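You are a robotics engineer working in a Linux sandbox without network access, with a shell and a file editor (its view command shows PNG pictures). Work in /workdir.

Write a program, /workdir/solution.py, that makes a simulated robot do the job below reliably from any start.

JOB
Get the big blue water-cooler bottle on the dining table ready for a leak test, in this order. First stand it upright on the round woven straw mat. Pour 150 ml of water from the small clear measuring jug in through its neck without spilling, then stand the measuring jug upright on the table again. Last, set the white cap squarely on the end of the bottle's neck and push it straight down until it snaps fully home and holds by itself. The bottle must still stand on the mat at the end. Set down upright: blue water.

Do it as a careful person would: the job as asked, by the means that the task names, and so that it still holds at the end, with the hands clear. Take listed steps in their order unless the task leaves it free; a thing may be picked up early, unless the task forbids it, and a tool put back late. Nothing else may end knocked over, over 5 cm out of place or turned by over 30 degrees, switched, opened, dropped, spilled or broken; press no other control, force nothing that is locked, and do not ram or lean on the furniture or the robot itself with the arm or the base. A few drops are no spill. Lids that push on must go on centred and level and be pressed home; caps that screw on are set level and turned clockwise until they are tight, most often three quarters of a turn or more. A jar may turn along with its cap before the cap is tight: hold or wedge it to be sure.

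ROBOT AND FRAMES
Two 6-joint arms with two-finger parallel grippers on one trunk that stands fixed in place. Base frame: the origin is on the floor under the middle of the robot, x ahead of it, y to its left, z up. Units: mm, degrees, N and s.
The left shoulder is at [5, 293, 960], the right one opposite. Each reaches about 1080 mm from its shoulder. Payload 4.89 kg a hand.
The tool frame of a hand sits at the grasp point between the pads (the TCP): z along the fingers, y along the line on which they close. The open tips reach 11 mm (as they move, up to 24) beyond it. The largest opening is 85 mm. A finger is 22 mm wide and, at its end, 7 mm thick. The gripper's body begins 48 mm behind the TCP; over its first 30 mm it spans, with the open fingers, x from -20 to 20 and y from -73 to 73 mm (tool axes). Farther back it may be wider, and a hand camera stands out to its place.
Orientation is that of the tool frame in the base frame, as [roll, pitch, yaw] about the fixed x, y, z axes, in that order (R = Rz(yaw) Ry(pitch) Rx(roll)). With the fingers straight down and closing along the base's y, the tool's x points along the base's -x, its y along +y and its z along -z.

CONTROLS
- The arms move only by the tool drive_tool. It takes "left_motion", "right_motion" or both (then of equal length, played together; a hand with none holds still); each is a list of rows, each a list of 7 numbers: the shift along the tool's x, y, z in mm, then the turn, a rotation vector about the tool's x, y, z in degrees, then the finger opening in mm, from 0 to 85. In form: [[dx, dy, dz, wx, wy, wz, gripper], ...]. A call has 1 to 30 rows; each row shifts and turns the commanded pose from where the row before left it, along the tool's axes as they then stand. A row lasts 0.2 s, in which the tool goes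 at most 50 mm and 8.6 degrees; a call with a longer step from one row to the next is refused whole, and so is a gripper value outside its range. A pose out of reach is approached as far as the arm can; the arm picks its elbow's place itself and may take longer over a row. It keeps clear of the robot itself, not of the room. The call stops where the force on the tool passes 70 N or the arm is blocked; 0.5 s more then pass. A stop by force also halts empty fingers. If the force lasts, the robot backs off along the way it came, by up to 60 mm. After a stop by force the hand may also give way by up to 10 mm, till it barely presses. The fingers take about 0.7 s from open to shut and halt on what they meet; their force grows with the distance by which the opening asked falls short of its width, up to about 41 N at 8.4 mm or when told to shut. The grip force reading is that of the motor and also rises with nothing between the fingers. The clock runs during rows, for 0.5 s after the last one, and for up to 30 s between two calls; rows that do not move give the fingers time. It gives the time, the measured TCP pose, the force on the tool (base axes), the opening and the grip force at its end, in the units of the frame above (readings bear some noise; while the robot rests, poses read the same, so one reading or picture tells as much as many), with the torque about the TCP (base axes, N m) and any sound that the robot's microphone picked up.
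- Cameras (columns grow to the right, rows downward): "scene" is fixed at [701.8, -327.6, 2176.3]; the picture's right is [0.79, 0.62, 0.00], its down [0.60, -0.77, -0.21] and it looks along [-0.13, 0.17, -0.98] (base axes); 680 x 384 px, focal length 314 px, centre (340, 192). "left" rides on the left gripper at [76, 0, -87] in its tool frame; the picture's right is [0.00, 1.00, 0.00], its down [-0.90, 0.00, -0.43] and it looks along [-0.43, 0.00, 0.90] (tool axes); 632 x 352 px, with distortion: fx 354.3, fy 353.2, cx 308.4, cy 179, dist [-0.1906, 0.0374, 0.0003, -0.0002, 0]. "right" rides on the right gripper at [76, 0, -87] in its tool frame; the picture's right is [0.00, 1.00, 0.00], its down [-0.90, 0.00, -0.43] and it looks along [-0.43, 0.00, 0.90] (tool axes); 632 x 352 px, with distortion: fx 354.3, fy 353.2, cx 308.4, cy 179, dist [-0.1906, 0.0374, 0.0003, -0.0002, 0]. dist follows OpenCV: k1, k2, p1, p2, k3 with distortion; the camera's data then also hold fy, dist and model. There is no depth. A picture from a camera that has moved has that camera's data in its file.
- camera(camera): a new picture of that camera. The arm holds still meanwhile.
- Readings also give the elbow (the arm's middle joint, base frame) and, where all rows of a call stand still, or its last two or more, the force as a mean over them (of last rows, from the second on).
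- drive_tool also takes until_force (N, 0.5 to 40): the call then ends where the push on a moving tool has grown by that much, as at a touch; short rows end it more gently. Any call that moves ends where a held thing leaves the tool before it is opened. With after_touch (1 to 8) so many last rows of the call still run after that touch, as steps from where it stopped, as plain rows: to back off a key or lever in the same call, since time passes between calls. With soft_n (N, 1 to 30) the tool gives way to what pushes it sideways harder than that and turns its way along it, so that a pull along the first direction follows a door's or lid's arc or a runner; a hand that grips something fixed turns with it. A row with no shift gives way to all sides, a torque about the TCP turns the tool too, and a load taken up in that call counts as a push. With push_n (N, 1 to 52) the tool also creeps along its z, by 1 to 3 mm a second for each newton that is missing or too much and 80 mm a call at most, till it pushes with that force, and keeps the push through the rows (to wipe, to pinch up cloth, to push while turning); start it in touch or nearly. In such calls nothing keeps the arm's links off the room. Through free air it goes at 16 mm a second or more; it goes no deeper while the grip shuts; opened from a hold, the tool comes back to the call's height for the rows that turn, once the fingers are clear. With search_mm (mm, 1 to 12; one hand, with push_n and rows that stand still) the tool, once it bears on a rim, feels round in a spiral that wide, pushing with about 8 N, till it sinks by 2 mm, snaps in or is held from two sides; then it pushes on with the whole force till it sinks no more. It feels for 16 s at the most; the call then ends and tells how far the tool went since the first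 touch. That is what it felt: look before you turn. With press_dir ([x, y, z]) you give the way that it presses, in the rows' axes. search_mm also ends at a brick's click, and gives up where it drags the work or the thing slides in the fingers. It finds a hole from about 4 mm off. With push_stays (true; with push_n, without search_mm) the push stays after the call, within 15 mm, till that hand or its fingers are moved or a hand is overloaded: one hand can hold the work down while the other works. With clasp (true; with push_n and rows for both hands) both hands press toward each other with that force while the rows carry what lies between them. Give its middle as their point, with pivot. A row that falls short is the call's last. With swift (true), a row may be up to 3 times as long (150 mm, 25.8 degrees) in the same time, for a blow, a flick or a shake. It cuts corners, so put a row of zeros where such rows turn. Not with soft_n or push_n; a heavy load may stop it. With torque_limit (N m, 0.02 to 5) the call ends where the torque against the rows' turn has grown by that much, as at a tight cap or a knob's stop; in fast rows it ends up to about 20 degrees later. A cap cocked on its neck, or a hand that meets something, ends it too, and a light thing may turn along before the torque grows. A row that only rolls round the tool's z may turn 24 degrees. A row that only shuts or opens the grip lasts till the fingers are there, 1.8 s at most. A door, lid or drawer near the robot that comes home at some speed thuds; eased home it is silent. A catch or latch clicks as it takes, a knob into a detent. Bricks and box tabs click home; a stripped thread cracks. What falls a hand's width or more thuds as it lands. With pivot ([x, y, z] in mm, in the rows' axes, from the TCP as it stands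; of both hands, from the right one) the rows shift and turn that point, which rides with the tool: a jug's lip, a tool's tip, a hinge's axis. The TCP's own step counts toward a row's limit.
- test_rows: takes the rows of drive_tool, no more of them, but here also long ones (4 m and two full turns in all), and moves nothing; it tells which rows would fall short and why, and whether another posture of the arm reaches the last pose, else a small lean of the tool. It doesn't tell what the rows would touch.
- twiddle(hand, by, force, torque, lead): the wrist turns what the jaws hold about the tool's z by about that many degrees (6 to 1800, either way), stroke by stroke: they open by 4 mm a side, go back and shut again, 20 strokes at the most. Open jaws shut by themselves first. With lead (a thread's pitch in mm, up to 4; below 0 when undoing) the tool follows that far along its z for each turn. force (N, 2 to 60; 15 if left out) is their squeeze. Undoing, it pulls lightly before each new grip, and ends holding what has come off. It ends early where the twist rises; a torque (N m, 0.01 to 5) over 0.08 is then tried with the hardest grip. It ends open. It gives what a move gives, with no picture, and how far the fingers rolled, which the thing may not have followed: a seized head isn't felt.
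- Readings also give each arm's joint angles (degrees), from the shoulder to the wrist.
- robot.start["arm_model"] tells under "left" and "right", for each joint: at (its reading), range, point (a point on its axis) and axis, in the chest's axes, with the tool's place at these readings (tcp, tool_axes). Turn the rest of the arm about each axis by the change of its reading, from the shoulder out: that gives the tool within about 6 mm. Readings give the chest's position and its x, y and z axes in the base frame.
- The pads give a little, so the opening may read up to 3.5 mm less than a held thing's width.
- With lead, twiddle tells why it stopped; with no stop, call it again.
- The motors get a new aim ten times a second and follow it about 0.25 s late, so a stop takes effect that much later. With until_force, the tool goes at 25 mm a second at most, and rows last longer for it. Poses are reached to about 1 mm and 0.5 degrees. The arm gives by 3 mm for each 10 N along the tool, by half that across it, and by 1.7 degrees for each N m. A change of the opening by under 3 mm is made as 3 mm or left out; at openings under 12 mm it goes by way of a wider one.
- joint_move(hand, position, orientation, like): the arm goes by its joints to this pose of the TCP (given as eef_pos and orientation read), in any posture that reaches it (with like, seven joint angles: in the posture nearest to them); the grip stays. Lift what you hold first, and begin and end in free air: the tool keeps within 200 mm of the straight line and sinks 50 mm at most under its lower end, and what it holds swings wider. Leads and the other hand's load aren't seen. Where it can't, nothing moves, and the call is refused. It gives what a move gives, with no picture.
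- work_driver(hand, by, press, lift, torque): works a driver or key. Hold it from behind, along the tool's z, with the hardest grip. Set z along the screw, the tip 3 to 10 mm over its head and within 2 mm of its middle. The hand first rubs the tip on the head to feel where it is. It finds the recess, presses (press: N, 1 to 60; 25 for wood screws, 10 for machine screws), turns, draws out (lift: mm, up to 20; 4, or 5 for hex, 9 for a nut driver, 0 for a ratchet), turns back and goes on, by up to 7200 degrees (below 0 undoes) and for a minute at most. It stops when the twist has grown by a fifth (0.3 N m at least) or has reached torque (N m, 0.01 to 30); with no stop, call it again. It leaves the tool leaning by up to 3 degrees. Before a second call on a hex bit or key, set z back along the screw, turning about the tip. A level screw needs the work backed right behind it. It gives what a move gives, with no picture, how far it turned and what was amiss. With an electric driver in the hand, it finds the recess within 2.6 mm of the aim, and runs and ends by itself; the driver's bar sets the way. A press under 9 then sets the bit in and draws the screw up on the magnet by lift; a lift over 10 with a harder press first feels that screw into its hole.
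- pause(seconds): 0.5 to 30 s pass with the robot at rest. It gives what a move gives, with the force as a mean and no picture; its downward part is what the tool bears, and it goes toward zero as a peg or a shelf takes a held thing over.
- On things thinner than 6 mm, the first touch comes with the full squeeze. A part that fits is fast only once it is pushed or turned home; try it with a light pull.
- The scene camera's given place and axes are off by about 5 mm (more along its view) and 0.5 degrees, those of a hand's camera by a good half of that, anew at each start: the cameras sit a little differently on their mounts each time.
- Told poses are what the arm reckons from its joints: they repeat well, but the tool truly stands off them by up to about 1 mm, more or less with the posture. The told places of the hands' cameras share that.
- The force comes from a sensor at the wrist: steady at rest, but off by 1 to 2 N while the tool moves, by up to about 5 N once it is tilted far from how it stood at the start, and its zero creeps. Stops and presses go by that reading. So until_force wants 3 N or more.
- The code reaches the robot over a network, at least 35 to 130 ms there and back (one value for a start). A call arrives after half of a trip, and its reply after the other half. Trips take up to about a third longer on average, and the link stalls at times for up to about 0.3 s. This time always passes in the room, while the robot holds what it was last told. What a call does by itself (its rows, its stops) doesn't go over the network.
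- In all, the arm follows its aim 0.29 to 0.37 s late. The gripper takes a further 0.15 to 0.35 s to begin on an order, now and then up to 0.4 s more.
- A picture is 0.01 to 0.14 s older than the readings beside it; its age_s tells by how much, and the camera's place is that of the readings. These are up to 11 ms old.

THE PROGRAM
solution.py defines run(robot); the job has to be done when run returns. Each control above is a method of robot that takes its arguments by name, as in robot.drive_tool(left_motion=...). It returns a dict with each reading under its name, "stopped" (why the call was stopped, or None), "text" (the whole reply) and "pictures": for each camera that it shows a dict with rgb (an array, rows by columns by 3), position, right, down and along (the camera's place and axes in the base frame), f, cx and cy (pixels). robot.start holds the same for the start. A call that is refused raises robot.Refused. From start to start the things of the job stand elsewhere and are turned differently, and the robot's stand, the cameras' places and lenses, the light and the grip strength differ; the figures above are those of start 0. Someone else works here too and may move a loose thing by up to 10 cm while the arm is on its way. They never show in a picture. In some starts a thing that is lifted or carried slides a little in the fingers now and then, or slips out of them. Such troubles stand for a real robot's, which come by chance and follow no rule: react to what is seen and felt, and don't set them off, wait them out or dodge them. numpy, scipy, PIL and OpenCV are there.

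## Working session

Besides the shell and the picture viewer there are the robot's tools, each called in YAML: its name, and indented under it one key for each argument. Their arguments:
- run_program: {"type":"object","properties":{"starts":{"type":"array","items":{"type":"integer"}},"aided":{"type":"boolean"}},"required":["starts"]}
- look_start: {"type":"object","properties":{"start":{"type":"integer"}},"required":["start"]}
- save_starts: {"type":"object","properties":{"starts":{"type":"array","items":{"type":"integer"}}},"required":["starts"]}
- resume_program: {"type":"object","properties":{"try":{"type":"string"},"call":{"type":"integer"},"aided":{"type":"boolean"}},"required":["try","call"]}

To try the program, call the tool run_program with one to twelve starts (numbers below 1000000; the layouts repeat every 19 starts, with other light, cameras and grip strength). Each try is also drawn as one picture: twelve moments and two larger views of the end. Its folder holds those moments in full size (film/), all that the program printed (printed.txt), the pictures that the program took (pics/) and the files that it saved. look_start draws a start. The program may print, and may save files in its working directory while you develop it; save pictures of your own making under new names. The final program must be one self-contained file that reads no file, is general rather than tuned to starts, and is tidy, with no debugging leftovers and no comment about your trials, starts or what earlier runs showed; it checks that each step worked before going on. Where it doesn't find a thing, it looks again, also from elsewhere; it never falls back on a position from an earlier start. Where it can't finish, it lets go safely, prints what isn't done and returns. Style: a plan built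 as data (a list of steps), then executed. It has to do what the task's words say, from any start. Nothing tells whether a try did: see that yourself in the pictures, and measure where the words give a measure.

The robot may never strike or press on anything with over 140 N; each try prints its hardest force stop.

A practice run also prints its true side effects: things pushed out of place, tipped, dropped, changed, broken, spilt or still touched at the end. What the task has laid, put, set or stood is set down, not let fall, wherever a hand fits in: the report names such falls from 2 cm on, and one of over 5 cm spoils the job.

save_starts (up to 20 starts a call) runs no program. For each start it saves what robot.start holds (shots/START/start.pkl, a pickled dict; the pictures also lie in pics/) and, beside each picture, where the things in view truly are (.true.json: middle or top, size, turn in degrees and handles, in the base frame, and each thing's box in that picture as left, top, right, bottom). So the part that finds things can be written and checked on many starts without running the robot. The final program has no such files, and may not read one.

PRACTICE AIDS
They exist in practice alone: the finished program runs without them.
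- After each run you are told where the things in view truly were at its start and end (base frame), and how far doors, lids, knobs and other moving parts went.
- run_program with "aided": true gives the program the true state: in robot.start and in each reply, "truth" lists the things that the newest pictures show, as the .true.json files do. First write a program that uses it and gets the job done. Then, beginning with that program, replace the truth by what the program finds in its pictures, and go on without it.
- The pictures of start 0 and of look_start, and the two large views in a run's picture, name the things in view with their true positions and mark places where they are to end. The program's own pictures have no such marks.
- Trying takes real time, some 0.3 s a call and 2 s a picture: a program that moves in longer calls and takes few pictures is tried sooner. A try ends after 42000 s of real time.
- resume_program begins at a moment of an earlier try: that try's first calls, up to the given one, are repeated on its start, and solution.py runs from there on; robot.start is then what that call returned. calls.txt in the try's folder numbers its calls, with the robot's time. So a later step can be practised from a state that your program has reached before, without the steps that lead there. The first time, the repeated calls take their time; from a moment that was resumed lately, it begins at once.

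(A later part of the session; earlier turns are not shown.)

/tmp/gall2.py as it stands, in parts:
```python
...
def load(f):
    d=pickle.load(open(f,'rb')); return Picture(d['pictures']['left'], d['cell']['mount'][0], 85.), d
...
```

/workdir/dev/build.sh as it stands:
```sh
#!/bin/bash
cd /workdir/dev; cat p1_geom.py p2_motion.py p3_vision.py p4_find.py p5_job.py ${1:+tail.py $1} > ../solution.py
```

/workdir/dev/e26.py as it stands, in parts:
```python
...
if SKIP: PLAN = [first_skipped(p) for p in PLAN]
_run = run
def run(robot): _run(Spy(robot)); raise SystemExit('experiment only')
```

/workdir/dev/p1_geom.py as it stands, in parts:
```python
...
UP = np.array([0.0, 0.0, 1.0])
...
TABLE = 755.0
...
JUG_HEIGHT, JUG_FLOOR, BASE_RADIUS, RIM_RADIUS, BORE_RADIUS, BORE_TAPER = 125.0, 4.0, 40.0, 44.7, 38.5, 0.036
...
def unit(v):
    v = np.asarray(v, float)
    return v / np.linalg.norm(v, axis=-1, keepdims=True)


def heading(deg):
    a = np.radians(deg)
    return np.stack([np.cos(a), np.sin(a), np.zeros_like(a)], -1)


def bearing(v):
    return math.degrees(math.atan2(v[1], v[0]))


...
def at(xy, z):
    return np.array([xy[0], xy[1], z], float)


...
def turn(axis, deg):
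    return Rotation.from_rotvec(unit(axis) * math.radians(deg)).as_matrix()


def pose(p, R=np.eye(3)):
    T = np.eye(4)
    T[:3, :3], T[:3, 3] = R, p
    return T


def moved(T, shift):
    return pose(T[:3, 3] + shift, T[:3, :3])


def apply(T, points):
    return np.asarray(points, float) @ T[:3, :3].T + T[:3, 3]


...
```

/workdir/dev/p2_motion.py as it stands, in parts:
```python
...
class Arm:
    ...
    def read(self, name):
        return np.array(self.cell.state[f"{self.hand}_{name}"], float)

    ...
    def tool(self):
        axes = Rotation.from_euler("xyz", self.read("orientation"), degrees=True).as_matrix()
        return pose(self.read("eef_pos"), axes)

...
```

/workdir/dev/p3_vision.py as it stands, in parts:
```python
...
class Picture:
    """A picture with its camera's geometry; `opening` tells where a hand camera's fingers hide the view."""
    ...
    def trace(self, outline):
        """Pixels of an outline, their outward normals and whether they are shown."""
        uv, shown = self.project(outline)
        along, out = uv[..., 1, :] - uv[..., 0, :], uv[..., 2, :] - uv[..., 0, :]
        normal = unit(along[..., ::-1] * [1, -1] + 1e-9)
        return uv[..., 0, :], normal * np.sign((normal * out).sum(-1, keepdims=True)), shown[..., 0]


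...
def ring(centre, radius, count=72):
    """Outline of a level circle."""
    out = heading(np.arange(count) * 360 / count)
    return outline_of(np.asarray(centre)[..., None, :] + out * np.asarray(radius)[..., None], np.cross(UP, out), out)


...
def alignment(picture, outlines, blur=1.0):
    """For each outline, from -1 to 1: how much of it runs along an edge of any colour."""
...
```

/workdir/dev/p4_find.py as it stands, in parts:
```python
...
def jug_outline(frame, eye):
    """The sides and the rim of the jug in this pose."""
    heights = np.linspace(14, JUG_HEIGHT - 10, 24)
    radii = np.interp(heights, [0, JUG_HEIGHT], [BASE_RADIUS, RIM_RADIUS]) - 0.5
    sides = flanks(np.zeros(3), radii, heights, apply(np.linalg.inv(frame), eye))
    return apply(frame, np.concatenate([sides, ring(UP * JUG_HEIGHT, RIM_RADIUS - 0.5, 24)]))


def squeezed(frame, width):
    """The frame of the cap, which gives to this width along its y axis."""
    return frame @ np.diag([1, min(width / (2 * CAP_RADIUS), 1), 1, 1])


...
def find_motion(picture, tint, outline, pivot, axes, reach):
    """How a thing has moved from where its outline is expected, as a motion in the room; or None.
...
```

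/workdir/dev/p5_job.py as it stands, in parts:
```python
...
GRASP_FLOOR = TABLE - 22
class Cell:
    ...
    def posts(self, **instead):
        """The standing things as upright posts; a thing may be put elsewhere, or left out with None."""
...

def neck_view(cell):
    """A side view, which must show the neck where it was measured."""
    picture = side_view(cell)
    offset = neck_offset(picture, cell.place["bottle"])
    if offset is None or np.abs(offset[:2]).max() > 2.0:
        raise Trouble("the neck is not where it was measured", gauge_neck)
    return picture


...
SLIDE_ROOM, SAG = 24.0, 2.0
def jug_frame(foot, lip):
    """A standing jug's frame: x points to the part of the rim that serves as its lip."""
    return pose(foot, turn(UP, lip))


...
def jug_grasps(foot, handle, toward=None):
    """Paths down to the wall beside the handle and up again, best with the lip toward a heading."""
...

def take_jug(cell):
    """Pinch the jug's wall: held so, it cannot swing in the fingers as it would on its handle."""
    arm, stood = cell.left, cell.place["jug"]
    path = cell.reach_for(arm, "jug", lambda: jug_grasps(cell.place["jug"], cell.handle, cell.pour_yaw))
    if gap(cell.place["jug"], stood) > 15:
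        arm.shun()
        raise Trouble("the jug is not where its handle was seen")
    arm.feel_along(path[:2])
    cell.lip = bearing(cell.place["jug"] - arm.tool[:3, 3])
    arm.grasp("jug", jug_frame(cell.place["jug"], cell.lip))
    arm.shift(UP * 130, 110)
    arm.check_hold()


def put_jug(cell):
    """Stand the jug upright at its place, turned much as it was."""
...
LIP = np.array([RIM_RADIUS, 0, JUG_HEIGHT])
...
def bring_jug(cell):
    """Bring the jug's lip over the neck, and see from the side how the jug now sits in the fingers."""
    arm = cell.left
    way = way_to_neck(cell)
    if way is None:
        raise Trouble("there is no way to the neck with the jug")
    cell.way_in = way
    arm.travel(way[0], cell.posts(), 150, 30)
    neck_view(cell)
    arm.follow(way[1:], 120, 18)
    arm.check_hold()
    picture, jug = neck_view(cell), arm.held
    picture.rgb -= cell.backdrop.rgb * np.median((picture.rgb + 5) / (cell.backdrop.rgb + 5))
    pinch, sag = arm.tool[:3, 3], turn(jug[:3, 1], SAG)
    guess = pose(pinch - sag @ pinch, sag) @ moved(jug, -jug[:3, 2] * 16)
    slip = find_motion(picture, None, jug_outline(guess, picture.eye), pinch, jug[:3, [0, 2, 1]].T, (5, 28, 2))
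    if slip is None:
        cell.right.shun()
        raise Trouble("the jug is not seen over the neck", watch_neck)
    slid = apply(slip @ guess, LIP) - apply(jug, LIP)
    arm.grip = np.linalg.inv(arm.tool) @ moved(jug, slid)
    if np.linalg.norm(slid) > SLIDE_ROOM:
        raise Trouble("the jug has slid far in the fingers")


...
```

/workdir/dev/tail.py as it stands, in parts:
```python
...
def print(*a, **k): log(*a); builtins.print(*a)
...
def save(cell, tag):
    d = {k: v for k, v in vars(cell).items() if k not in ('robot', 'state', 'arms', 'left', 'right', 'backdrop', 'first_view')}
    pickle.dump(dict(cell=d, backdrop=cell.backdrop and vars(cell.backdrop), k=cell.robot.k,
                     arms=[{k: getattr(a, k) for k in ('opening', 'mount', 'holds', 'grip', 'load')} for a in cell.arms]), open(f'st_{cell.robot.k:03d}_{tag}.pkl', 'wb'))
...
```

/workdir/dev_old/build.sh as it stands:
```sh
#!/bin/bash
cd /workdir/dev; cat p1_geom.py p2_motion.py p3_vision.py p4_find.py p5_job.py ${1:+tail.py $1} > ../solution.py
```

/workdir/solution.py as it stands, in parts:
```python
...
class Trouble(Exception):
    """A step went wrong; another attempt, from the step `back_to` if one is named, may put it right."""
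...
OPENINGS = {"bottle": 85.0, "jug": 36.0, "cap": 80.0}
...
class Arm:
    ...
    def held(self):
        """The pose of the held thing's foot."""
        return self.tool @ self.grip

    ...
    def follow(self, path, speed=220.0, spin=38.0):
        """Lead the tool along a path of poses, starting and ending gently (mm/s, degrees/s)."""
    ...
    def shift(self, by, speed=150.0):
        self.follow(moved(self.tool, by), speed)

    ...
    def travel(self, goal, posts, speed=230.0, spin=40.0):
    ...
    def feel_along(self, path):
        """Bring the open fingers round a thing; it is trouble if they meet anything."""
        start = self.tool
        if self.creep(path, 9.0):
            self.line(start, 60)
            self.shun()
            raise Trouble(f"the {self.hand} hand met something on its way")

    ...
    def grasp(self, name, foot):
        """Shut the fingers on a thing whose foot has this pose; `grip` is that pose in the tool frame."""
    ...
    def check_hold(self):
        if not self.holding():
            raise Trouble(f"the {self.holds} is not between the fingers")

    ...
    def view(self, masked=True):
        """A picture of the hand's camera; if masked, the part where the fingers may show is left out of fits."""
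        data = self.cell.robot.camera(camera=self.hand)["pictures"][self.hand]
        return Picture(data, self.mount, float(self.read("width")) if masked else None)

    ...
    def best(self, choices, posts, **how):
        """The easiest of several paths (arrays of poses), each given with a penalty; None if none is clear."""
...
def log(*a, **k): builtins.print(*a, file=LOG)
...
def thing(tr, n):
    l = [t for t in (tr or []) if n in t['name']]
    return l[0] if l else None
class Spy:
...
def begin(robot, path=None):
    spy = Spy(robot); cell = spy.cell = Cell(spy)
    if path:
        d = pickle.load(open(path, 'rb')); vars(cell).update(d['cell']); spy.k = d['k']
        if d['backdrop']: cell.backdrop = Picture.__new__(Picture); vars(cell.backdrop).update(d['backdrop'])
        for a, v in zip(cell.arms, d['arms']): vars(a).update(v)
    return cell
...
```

View /workdir/runs/066_start1036/pics/061_left.png

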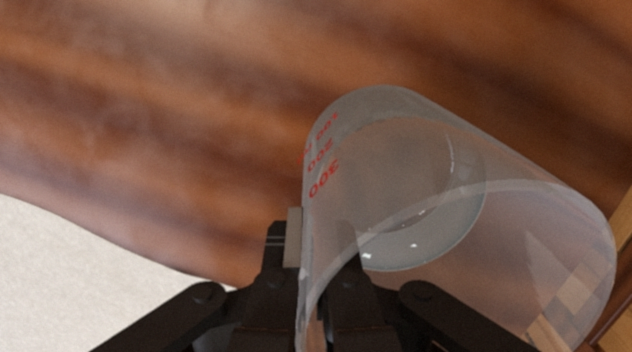

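```bash
cd /workdir; cat > /tmp/own.py <<'E'
import sys, glob, pickle, numpy as np, os
src=''.join(open('/workdir/dev/'+f).read() for f in ('p1_geom.py','p2_motion.py','p3_vision.py','p4_find.py','p5_job.py'))
exec(src); np.set_printoptions(precision=1,suppress=True)
from PIL import Image
def one(f):
    d=pickle.load(open(f,'rb')); c=d['cell']
    if not 1.2<d['state'].get('left_width',0)<9 or c['grip'][0] is None: return None
    p=Picture(d['pictures']['left'], c['mount'][0], None); tool=c['tool'][0]; jug=tool@c['grip'][0]
    t=[x for x in d['truth'] if 'measuring' in x['name']]
    pinch=tool[:3,3]; sag=turn(jug[:3,1],SAG)
    guess=pose(pinch-sag@pinch,sag)@moved(jug,-jug[:3,2]*20)
    m=find_motion(p,None,jug_outline(guess,p.eye),pinch,jug[:3,[0,2,1]].T,(4,32,3))
    slid=None if m is None else (apply(m@guess,LIP)-apply(jug,LIP))@jug[:3,:3]
    im=np.ascontiguousarray(p.rgb.astype(np.uint8))
    if m is not None:
        uv,_,sh=p.trace(apply(m,jug_outline(guess,p.eye)))
        for u in uv[sh]: cv2.circle(im,(int(u[0]),int(u[1])),2,(0,255,0),-1)
    return f[14:], round(float(t[0]['centre'][2]-apply(jug,UP*63)[2])) if t else None, round(float(np.degrees(np.arccos(min(jug[2,2],1))))), slid, im
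if __name__=='__main__':
    from multiprocessing import Pool
    fs=sorted(glob.glob(sys.argv[1]))
    with Pool(4) as P: R=[r for r in P.map(one,fs) if r]
    for r in R: print(*r[:4])
    ims=[cv2.resize(r[4],(316,176),interpolation=cv2.INTER_AREA) for r in R]; ims+=[ims[0]*0]*(-len(ims)%5)
    Image.fromarray(np.vstack([np.hstack(ims[i:i+5]) for i in range(0,len(ims),5)])).save('/tmp/own.png')
E
OMP_NUM_THREADS=1 python3 /tmp/own.py '/workdir/runs/059*/v*_left_*.pkl'
```

```text
059_start1000/v01_left_.pkl -2 0 None
059_start1000/v02_left_.pkl -5 50 None
059_start1000/v04_left_.pkl -2 0 [-0.8  0.   7.4]
059_start1000/v05_left_.pkl -5 50 [-0.7 -0.   8.9]
059_start1000/v07_left_.pkl -11 0 [-1.5 -0.   9.8]
059_start1000/v08_left_.pkl -10 50 [0.4 0.  6. ]
059_start1000/v10_left_.pkl -3 0 [-3.9 -0.   9.8]
059_start1000/v11_left_.pkl -4 50 None
059_start1003/v01_left_.pkl -2 0 None
059_start1003/v02_left_.pkl 11 50 None
059_start1004/v01_left_.pkl -2 0 [ 3.2  0.  -7.4]
059_start1004/v02_left_.pkl 12 50 [-0.8 -0.  -3.7]
059_start1004/v04_left_.pkl -2 0 [ 1.3  0.  -6.3]
059_start1004/v05_left_.pkl 14 50 [-2.7  0.  -2.9]
059_start1004/v07_left_.pkl -2 0 [-0.2  0.  -3.9]
059_start1004/v08_left_.pkl 4 50 [-1.4  0.  -2.3]
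059_start1004/v10_left_.pkl -2 0 [ 1.2 -0.  -4.4]
059_start1004/v11_left_.pkl 4 50 [-1.2 -0.  -3.2]
059_start1006/v01_left_.pkl -1 0 [-1.3  0.  -6. ]
059_start1006/v02_left_.pkl 12 50 [-2.9  0.  -4.7]
059_start1006/v04_left_.pkl -2 0 [ 1.7 -0.  -9. ]
059_start1006/v05_left_.pkl 11 50 [-2.4 -0.  -5.5]
059_start1006/v07_left_.pkl -1 0 [-1.6 -0.  -6.1]
059_start1006/v08_left_.pkl 12 50 [-2.6 -0.  -5.9]
059_start1006/v10_left_.pkl -1 0 [ -1.8  -0.  -22.1]
059_start1006/v11_left_.pkl 12 50 [-3.7 -0.  -3.6]
059_start1009/v01_left_.pkl -2 0 [-2.1 -0.  -4.1]
059_start1009/v02_left_.pkl 5 50 [ -2.4  -0.  -13.4]
059_start1009/v04_left_.pkl -2 0 [-4.   0.  -2.6]
059_start1009/v05_left_.pkl 12 50 [-2.2 -0.  -4.7]
059_start1009/v07_left_.pkl -1 0 [-2.4 -0.  -4.2]
059_start1009/v08_left_.pkl 11 50 [-1.2 -0.  -6.7]
059_start1009/v10_left_.pkl -1 0 [-2.1  0.  -2.6]
059_start1009/v11_left_.pkl 12 50 [-2.3  0.  -4.2]
```

View /tmp/own.png

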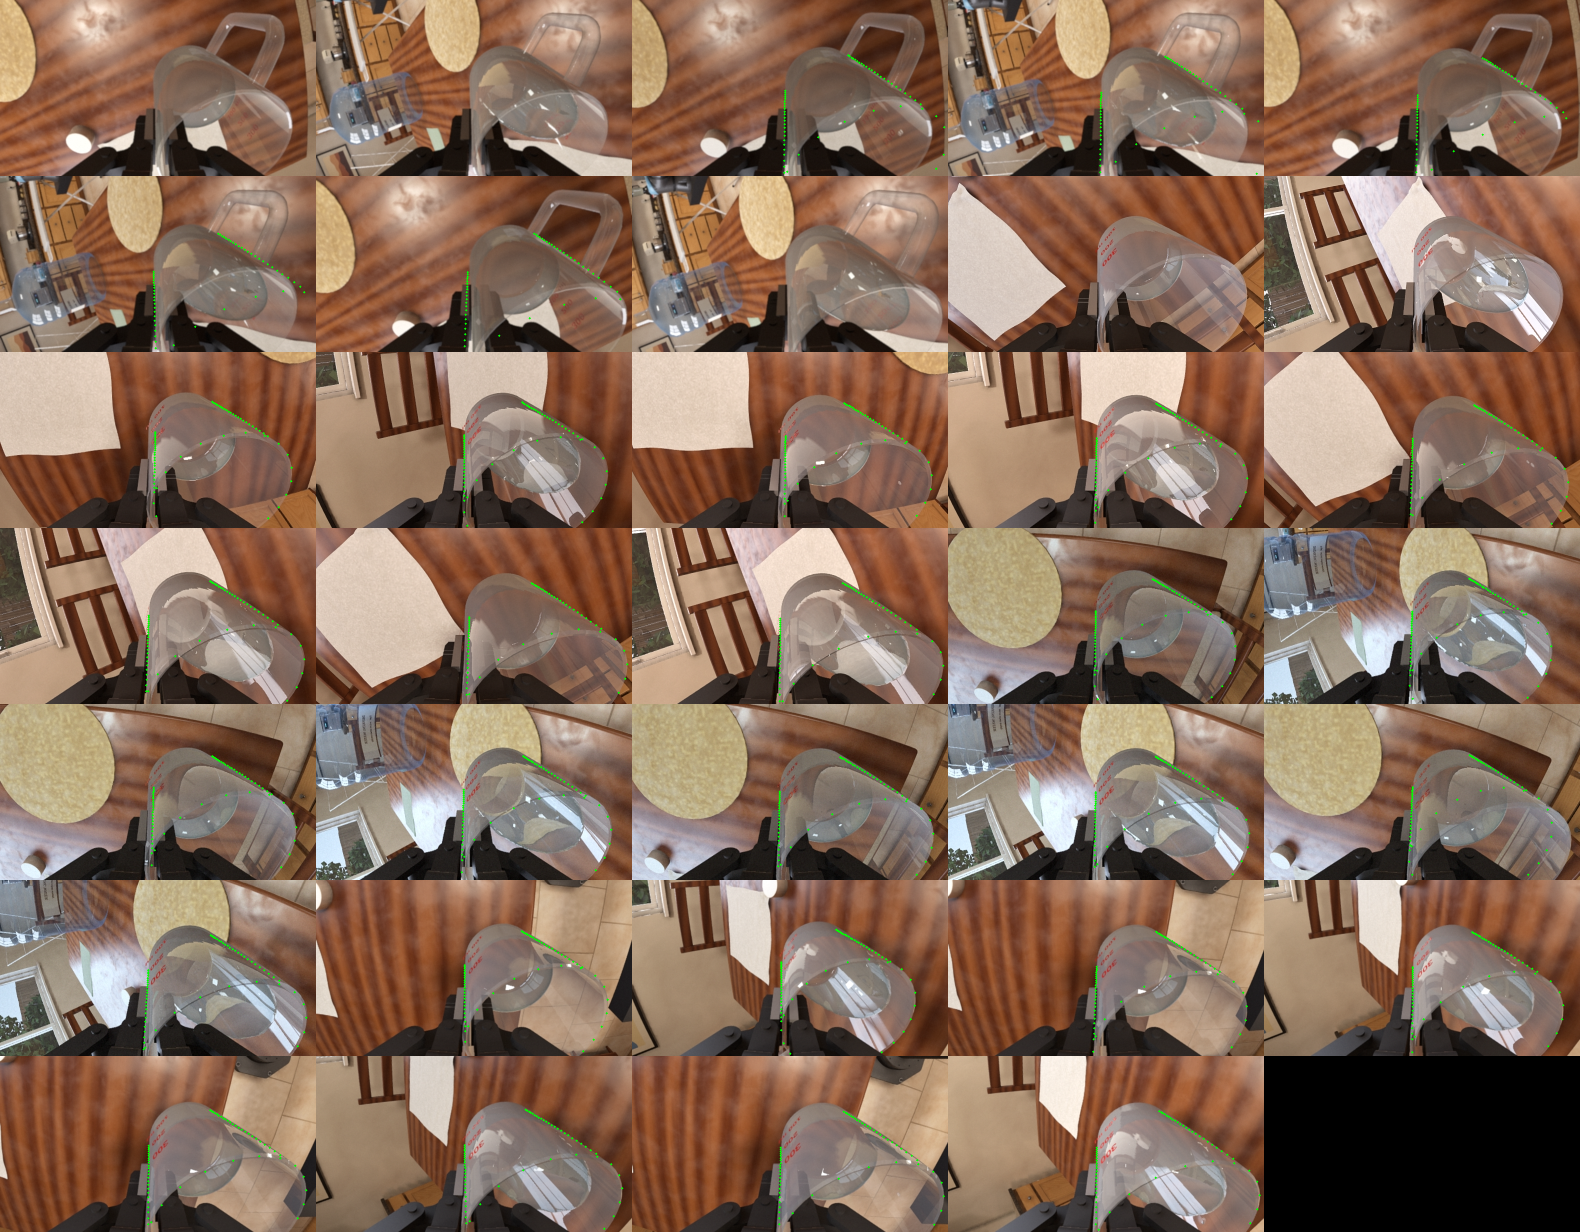

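```bash
cd /workdir; cat > /tmp/own2.py <<'E'
import sys, glob, pickle, numpy as np, os
src=''.join(open('/workdir/dev/'+f).read() for f in ('p1_geom.py','p2_motion.py','p3_vision.py','p4_find.py','p5_job.py'))
exec(src); np.set_printoptions(precision=2,suppress=True,linewidth=200)
from PIL import Image
def ends(jug, eye):
    e=apply(np.linalg.inv(jug),eye)
    rim=ring(UP*JUG_HEIGHT,RIM_RADIUS-1,72); rim=rim[(rim[:,0,0]>-35)&((rim[:,0,1]*np.sign(e[1])>0)|(rim[:,0,0]>40))]
    base=ring(np.zeros(3),BASE_RADIUS,48); base=base[(base[:,0,:2]@unit(e[:2]))>22]
    return apply(jug,np.concatenate([rim,base]))
def one(f):
    d=pickle.load(open(f,'rb')); c=d['cell']
    if not 1.2<d['state'].get('left_width',0)<9 or c['grip'][0] is None: return None
    p=Picture(d['pictures']['left'], c['mount'][0], None); tool=c['tool'][0]; jug=tool@c['grip'][0]
    t=[x for x in d['truth'] if 'measuring' in x['name']]
    pinch=tool[:3,3]; sag=turn(jug[:3,1],SAG)
    guess=pose(pinch-sag@pinch,sag)@jug
    zs=np.arange(6,-56,-1.0)
    grid=np.array(list(itertools.product(np.linspace(-3,3,7),np.linspace(-6,6,13),zs)))
    o=ends(guess,p.eye)
    outl=o+(grid@guess[:3,:3].T)[:,None,None]
    sc=alignment(p,outl,2.0); b=sc.argmax()
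    prof=sc.reshape(-1,len(zs)).max(0); rival=prof[np.abs(zs-grid[b,2])>12].max()
    im=np.ascontiguousarray(p.rgb.astype(np.uint8))
    uv,_,sh=p.trace(outl[b])
    for u in uv[sh]: cv2.circle(im,(int(u[0]),int(u[1])),3,(0,255,0),-1)
    return f[14:], round(float(t[0]['centre'][2]-apply(jug,UP*63)[2])) if t else None, round(float(np.degrees(np.arccos(min(jug[2,2],1))))), (grid[b],round(float(sc[b]),2),round(float(rival),2)), im
if __name__=='__main__':
    from multiprocessing import Pool
    fs=sorted(glob.glob(sys.argv[1]))
    with Pool(4) as P: R=[r for r in P.map(one,fs) if r]
    for r in R: print(*r[:3],*r[3])
    ims=[cv2.resize(r[4],(316,176),interpolation=cv2.INTER_AREA) for r in R if r[2]<10][:30]; ims+=[ims[0]*0]*(-len(ims)%5)
    Image.fromarray(np.vstack([np.hstack(ims[i:i+5]) for i in range(0,len(ims),5)])).save('/tmp/own.png')
E
OMP_NUM_THREADS=1 python3 /tmp/own2.py '/workdir/runs/059*/v*_left_*.pkl'; cat dev/e2[3].py | head -40
```

```text
059_start1000/v01_left_.pkl -2 0 [ 0. -3. -2.] 0.67 0.26
059_start1000/v02_left_.pkl -5 50 [ 0. -3. -5.] 0.46 0.21
059_start1000/v04_left_.pkl -2 0 [ 1. -3. -3.] 0.62 0.27
059_start1000/v05_left_.pkl -5 50 [ 2. -4. -5.] 0.47 0.2
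059_start1000/v07_left_.pkl -11 0 [  0.  -3. -11.] 0.58 0.29
059_start1000/v08_left_.pkl -10 50 [  1.  -3. -14.] 0.42 0.23
059_start1000/v10_left_.pkl -3 0 [ 1. -4. -4.] 0.58 0.25
059_start1000/v11_left_.pkl -4 50 [-3. -5. -3.] 0.49 0.19
059_start1003/v01_left_.pkl -2 0 [-2.  5.  2.] 0.73 0.34
059_start1003/v02_left_.pkl 11 50 [-1.  4.  1.] 0.67 0.35
059_start1004/v01_left_.pkl -2 0 [ 0.  2. -2.] 0.65 0.36
059_start1004/v02_left_.pkl 12 50 [-1.  1.  0.] 0.79 0.47
059_start1004/v04_left_.pkl -2 0 [-1.  1. -1.] 0.65 0.36
059_start1004/v05_left_.pkl 14 50 [-3.  1.  0.] 0.82 0.48
059_start1004/v07_left_.pkl -2 0 [-1.  0. -1.] 0.62 0.33
059_start1004/v08_left_.pkl 4 50 [-3.  0.  3.] 0.75 0.39
059_start1004/v10_left_.pkl -2 0 [-1.  0.  0.] 0.65 0.35
059_start1004/v11_left_.pkl 4 50 [-2.  0.  1.] 0.79 0.39
059_start1006/v01_left_.pkl -1 0 [-2.  2. -3.] 0.6 0.42
059_start1006/v02_left_.pkl 12 50 [-3.  1. -1.] 0.62 0.39
059_start1006/v04_left_.pkl -2 0 [-1.  1. -4.] 0.61 0.39
059_start1006/v05_left_.pkl 11 50 [-3.  1. -2.] 0.63 0.41
059_start1006/v07_left_.pkl -1 0 [-2.  1. -3.] 0.62 0.36
059_start1006/v08_left_.pkl 12 50 [-3.  0. -2.] 0.6 0.4
059_start1006/v10_left_.pkl -1 0 [-2.  1. -3.] 0.63 0.37
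059_start1006/v11_left_.pkl 12 50 [-3.  0. -2.] 0.62 0.4
059_start1009/v01_left_.pkl -2 0 [-1.  0. -2.] 0.52 0.38
059_start1009/v02_left_.pkl 5 50 [ -2.   0. -11.] 0.79 0.44
059_start1009/v04_left_.pkl -2 0 [-2. -2. -2.] 0.64 0.34
059_start1009/v05_left_.pkl 12 50 [-2. -1. -2.] 0.79 0.46
059_start1009/v07_left_.pkl -1 0 [-3.  0. -1.] 0.65 0.38
059_start1009/v08_left_.pkl 11 50 [-3.  0. -2.] 0.79 0.49
059_start1009/v10_left_.pkl -1 0 [-3.  0.  0.] 0.72 0.4
059_start1009/v11_left_.pkl 12 50 [-3.  0. -1.] 0.79 0.46
DEPTHS = [float(v) for v in open('/workdir/dev/depths.txt').read().split()]
def true_jug(cell):
    t = thing(cell.robot.truth or cell.robot.start['truth'], 'measuring')
    cell.handle = t['yaw']; cell.place['jug'] = at(np.array(t['centre'], float) - 21 * heading(t['yaw']), TABLE)
def where(cell, tag):
    arm = cell.left; arm.view(); t = thing(cell.robot.truth, 'measuring'); held = arm.held
    want = apply(held, heading(cell.handle - cell.lip) * 21 + UP * 62.5)
    log('  ', tag, 'off', (np.array(t['centre']) - want) @ held[:3, :3], 'tilt', t['tilt'], 'meant', np.degrees(np.arccos(min(1, held[2, 2]))).round(1), 'w', arm.read('width'), arm.read('grip_force'), 'F', arm.read('ft_force'))
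def run(robot):
    global PINCH_HEIGHT
    cell = begin(robot); arm = cell.left
    for k, n in (('bottle', 'gallon'), ('mat', 'mat')): cell.place[k] = at(thing(robot.start['truth'], n)['centre'], TABLE)
    true_jug(cell)
    for depth in DEPTHS:
        PINCH_HEIGHT = JUG_HEIGHT - depth; arm.opening = OPENINGS['jug']
        path = arm.best(jug_grasps(cell.place['jug'], cell.handle, 90), cell.posts(jug=None), floor=GRASP_FLOOR)
        arm.travel(path[0], cell.posts()); arm.feel_along(path[:2])
        cell.lip = bearing(cell.place['jug'] - arm.tool[:3, 3])
        log('depth', depth, 'lean', np.degrees(np.arccos(-arm.tool[2, 2])).round(), 'off handle', round(wrap(cell.lip - 180 - cell.handle)))
        arm.grasp('jug', jug_frame(cell.place['jug'], cell.lip)); arm.shift(UP * 130, 110); where(cell, 'up')
        up = arm.tool; held = arm.held
        arm.line(pose(up[:3, 3], turn(held[:3, 1], 50) @ up[:3, :3]), 100, 25); where(cell, 'tilted')
        arm.line(up, 100, 35); arm.set_down(TABLE); arm.release(70); arm.view(); true_jug(cell)
    raise SystemExit('experiment only')
```

View /tmp/own.png

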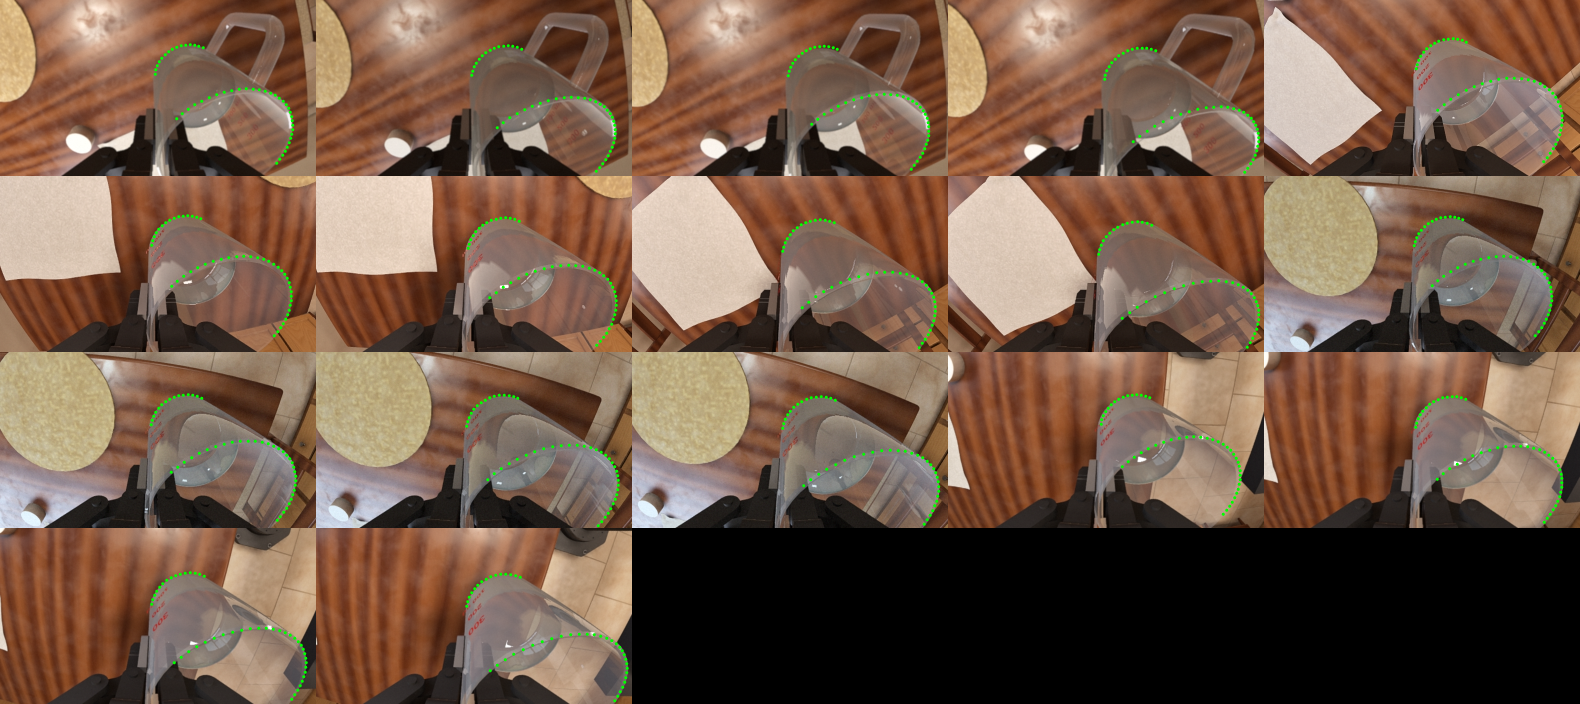

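```bash
cd /workdir/dev; python3 - <<'E'
def edit(p,pairs):
    s=open(p).read()
    for a,b in pairs:
        assert s.count(a)==1,(a,s.count(a)); s=s.replace(a,b)
    open(p,'w').write(s)
edit('p4_find.py',[('''def squeezed(frame, width):
''','''def find_slide(picture, frame):
    """How far the held jug hangs below this pose, by its rim and base in the hand's own picture; or None."""
    eye = apply(np.linalg.inv(frame), picture.eye)
    rim, base = ring(UP * JUG_HEIGHT, RIM_RADIUS - 1), ring(np.zeros(3), BASE_RADIUS, 48)
    x, y, _ = rim[:, 0].T
    near_arcs = [rim[(x > 40) | (x > -35) & (y * eye[1] > 0)], base[base[:, 0, :2] @ unit(eye[:2]) > 22]]
    shifts = np.array(list(itertools.product(range(-3, 4), range(-6, 7), range(-55, 7))), float)
    score = alignment(picture, apply(frame, np.concatenate(near_arcs) + shifts[:, None, None]), 2.0)
    rise = shifts[score.argmax(), 2]
    rival = score[np.abs(shifts[:, 2] - rise) > 12].max()
    return -rise if score.max() > max(0.35, 1.2 * rival) else None


def squeezed(frame, width):
''')])
edit('p5_job.py',[('''def take_jug(cell):
''','''def sagged(arm):
    """The held jug's pose, allowing for its sag in the pinch."""
    pinch, sag = arm.tool[:3, 3], turn(arm.held[:3, 1], SAG)
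    return pose(pinch - sag @ pinch, sag) @ arm.held


def check_pinch(arm):
    """Feel that the jug is held, and see with the hand's own camera that it has not slid to the fingertips."""
    arm.check_hold()
    slide = find_slide(arm.view(masked=False), sagged(arm))
    if slide is not None and slide > SLIDE_ROOM:
        arm.grip = arm.grip @ pose(-UP * slide)
        raise Trouble("the jug has slid far in the fingers")


def take_jug(cell):
'''),
('''    arm.shift(UP * 130, 110)
    arm.check_hold()
''','''    arm.shift(UP * 130, 110)
    check_pinch(arm)
'''),
('''    neck_view(cell)
    arm.follow(way[1:], 120, 18)
''','''    neck_view(cell)
    check_pinch(arm)
    arm.follow(way[1:], 120, 18)
'''),
('''    pinch, sag = arm.tool[:3, 3], turn(jug[:3, 1], SAG)
    guess = pose(pinch - sag @ pinch, sag) @ moved(jug, -jug[:3, 2] * 16)
''','''    pinch, guess = arm.tool[:3, 3], sagged(arm) @ pose(-UP * 16)
''')])
E
grep -n "^def apply" -A4 p1_geom.py; grep -n "^def pose" -A6 p1_geom.py
cat > e28.py <<'E'
def true_jug(cell):
    t = thing(cell.robot.truth or cell.robot.start['truth'], 'measuring')
    cell.handle = t['yaw']; cell.place['jug'] = at(np.array(t['centre'], float) - 21 * heading(t['yaw']), TABLE)
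def run(robot):
    global PINCH_HEIGHT
    cell = begin(robot); arm = cell.left
    for k, n in (('bottle', 'gallon'), ('mat', 'mat')): cell.place[k] = at(thing(robot.start['truth'], n)['centre'], TABLE)
    true_jug(cell)
    for shallow in (28, 40):
        PINCH_HEIGHT = 94 + shallow; arm.opening = OPENINGS['jug']
        path = arm.best(jug_grasps(cell.place['jug'], cell.handle, 90), cell.posts(jug=None), floor=GRASP_FLOOR)
        arm.travel(path[0], cell.posts()); arm.feel_along(path[:2])
        cell.lip = bearing(cell.place['jug'] - arm.tool[:3, 3])
        arm.grasp('jug', jug_frame(cell.place['jug'] + UP * shallow, cell.lip)); nominal = arm.held[2, 3] + 130
        arm.shift(UP * 130, 110)
        try: check_pinch(arm); print('shallow', shallow, 'NOT NOTICED')
        except Trouble as e: print('shallow', shallow, e, 'seen', round(nominal - arm.held[2, 3]), 'true', round(nominal + 63 - thing(cell.robot.truth, 'measuring')['centre'][2]))
        put_jug(cell); arm.view(); true_jug(cell)
    raise SystemExit('experiment only')
E
./build.sh e28.py; python3 -m py_compile ../solution.py && echo ok
```

```text
73:def apply(T, points):
74-    return np.asarray(points, float) @ T[:3, :3].T + T[:3, 3]
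75-
76-
77-def aim(yaw, down, flip=False):
63:def pose(p, R=np.eye(3)):
64-    T = np.eye(4)
65-    T[:3, :3], T[:3, 3] = R, p
66-    return T
67-
68-
69-def moved(T, shift):
ok
```

run_program:
  starts: [1000,1004,1009,1033]
  aided: true

```text
start 1000: the program crashed; ended at 48 s after 22 calls; force stops 0; side effects: none; picture: runs/067_start1000/film.png
truly, at the start (base frame, mm): five-gallon water jug middle [721.0, -367.0, 994.0], turned 85.0 degrees; woven place mat middle [551.0, 124.0, 757.0], turned 102.0 degrees; measuring jug middle [756.0, 503.0, 818.0], turned 133.0 degrees; dining table top [650.0, 50.0, 755.0], turned 90.0 degrees
truly, at the end (base frame, mm): five-gallon water jug middle [721.0, -367.0, 994.0], turned 85.0 degrees; woven place mat middle [551.0, 124.0, 757.0], turned 102.0 degrees; measuring jug middle [751.0, 493.0, 818.0], turned 134.0 degrees; dining table top [650.0, 50.0, 755.0], turned 90.0 degrees; water jug cap middle [850.0, 200.0, 771.0], turned 90.0 degrees; white napkin middle [1048.0, 350.0, 756.0], its own corners [[1191.0, 181.0, 757.0], [1216.0, 483.0, 756.0], [913.0, 513.0, 758.0], [893.0, 214.0, 755.0]], 100% lying open
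shallow 28 the jug has slid far in the fingers seen 32 true 33
shallow 40 the jug has slid far in the fingers seen 42 true 43
experiment only

start 1004: the program crashed; ended at 49 s after 23 calls; force stops 0; side effects: none; picture: runs/067_start1004/film.png
truly, at the start (base frame, mm): five-gallon water jug middle [658.0, -212.0, 994.0], turned 131.0 degrees; woven place mat middle [589.0, 256.0, 757.0], turned -115.0 degrees; measuring jug middle [853.0, 454.0, 818.0], turned 39.0 degrees; dining table top [700.0, 50.0, 755.0], turned 90.0 degrees
truly, at the end (base frame, mm): five-gallon water jug middle [658.0, -212.0, 994.0], turned 131.0 degrees; woven place mat middle [589.0, 256.0, 757.0], turned -115.0 degrees; measuring jug middle [863.0, 447.0, 818.0], turned 38.0 degrees; dining table top [700.0, 50.0, 755.0], turned 90.0 degrees; water jug cap middle [900.0, 200.0, 771.0], turned 90.0 degrees; white napkin middle [1098.0, 350.0, 756.0], its own corners [[1241.0, 180.0, 757.0], [1266.0, 482.0, 756.0], [963.0, 512.0, 758.0], [943.0, 214.0, 755.0]], 100% lying open
shallow 28 the jug has slid far in the fingers seen 30 true 32
shallow 40 the jug has slid far in the fingers seen 39 true 44
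experiment only

start 1009: the program crashed; ended at 36 s after 15 calls; force stops 0; side effects: spilled 3 ml or g; something was spilt; picture: runs/067_start1009/film.png
truly, at the start (base frame, mm): five-gallon water jug middle [555.0, -233.0, 994.0], turned 92.0 degrees; woven place mat middle [541.0, 72.0, 757.0], turned -36.0 degrees; measuring jug middle [522.0, 363.0, 818.0], turned 49.0 degrees; dining table top [650.0, 100.0, 755.0], turned 90.0 degrees
truly, at the end (base frame, mm): five-gallon water jug middle [555.0, -233.0, 994.0], turned 92.0 degrees; woven place mat middle [541.0, 72.0, 757.0], turned -36.0 degrees; measuring jug middle [522.0, 364.0, 818.0], turned 81.0 degrees; dining table top [650.0, 100.0, 755.0], turned 90.0 degrees; water jug cap middle [850.0, 250.0, 771.0], turned 90.0 degrees
shallow 28 the jug has slid far in the fingers seen 32 true 31
Traceback (most recent call last):
  File "solution.py", line 1797, in run
    arm.shift(UP * 130, 110)
    ~~~~~~~~~^^^^^^^^^^^^^^^
  File "solution.py", line 318, in shift
    self.follow(moved(self.tool, by), speed)
    ~~~~~~~~~~~^^^^^^^^^^^^^^^^^^^^^^^^^^^^^
  File "solution.py", line 310, in follow
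    raise Trouble(f"the {self.hand} arm was stopped: {stopped}")
<run_path>.Trouble: the left arm was stopped: stopped in row 9 (left hand): the held thing left the tool; the commanded pose is now the measured one

start 1033: the program crashed; ended at 36 s after 15 calls; force stops 0; side effects: measuring jug tipped; spilled 223 ml or g; measuring jug was dropped, not set down; something was spilt; picture: runs/067_start1033/film.png
truly, at the start (base frame, mm): five-gallon water jug middle [736.0, -382.0, 994.0], turned -92.0 degrees; woven place mat middle [552.0, 26.0, 757.0], turned 155.0 degrees; measuring jug middle [499.0, 394.0, 818.0], turned -127.0 degrees; dining table top [650.0, 50.0, 755.0], turned 90.0 degrees
truly, at the end (base frame, mm): five-gallon water jug middle [736.0, -382.0, 994.0], turned -92.0 degrees; woven place mat middle [552.0, 26.0, 757.0], turned 155.0 degrees; measuring jug middle [527.0, 298.0, 787.0], turned -162.0 degrees; dining table top [650.0, 50.0, 755.0], turned 90.0 degrees; water jug cap middle [850.0, 200.0, 771.0], turned 90.0 degrees
shallow 28 the jug has slid far in the fingers seen 31 true 30
Traceback (most recent call last):
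  File "solution.py", line 1797, in run
    arm.shift(UP * 130, 110)
    ~~~~~~~~~^^^^^^^^^^^^^^^
  File "solution.py", line 318, in shift
    self.follow(moved(self.tool, by), speed)
    ~~~~~~~~~~~^^^^^^^^^^^^^^^^^^^^^^^^^^^^^
  File "solution.py", line 310, in follow
    raise Trouble(f"the {self.hand} arm was stopped: {stopped}")
<run_path>.Trouble: the left arm was stopped: stopped in row 11 (left hand): the held thing left the tool; the commanded pose is now the measured one
```

```bash
cd /workdir/dev; python3 - <<'E'
e=open('e26.py').read()
e=e.replace("_run = run\n",'''_fs = find_slide
def find_slide(picture, frame):
    s = _fs(picture, frame); t = thing(SPY[0].truth, 'measuring')
    log('      slide', s, 'true', t and round(frame[2, 3] + 63 - t['centre'][2])); return s
SPY = []
_run = run
''').replace("_run(Spy(robot));","SPY.append(Spy(robot)); _run(SPY[0]);")
open('e26.py','w').write(e)
E
echo 1 > dry.txt; echo 0 > skip.txt; ./build.sh e26.py; python3 -m py_compile ../solution.py && echo ok
```

```text
ok
```

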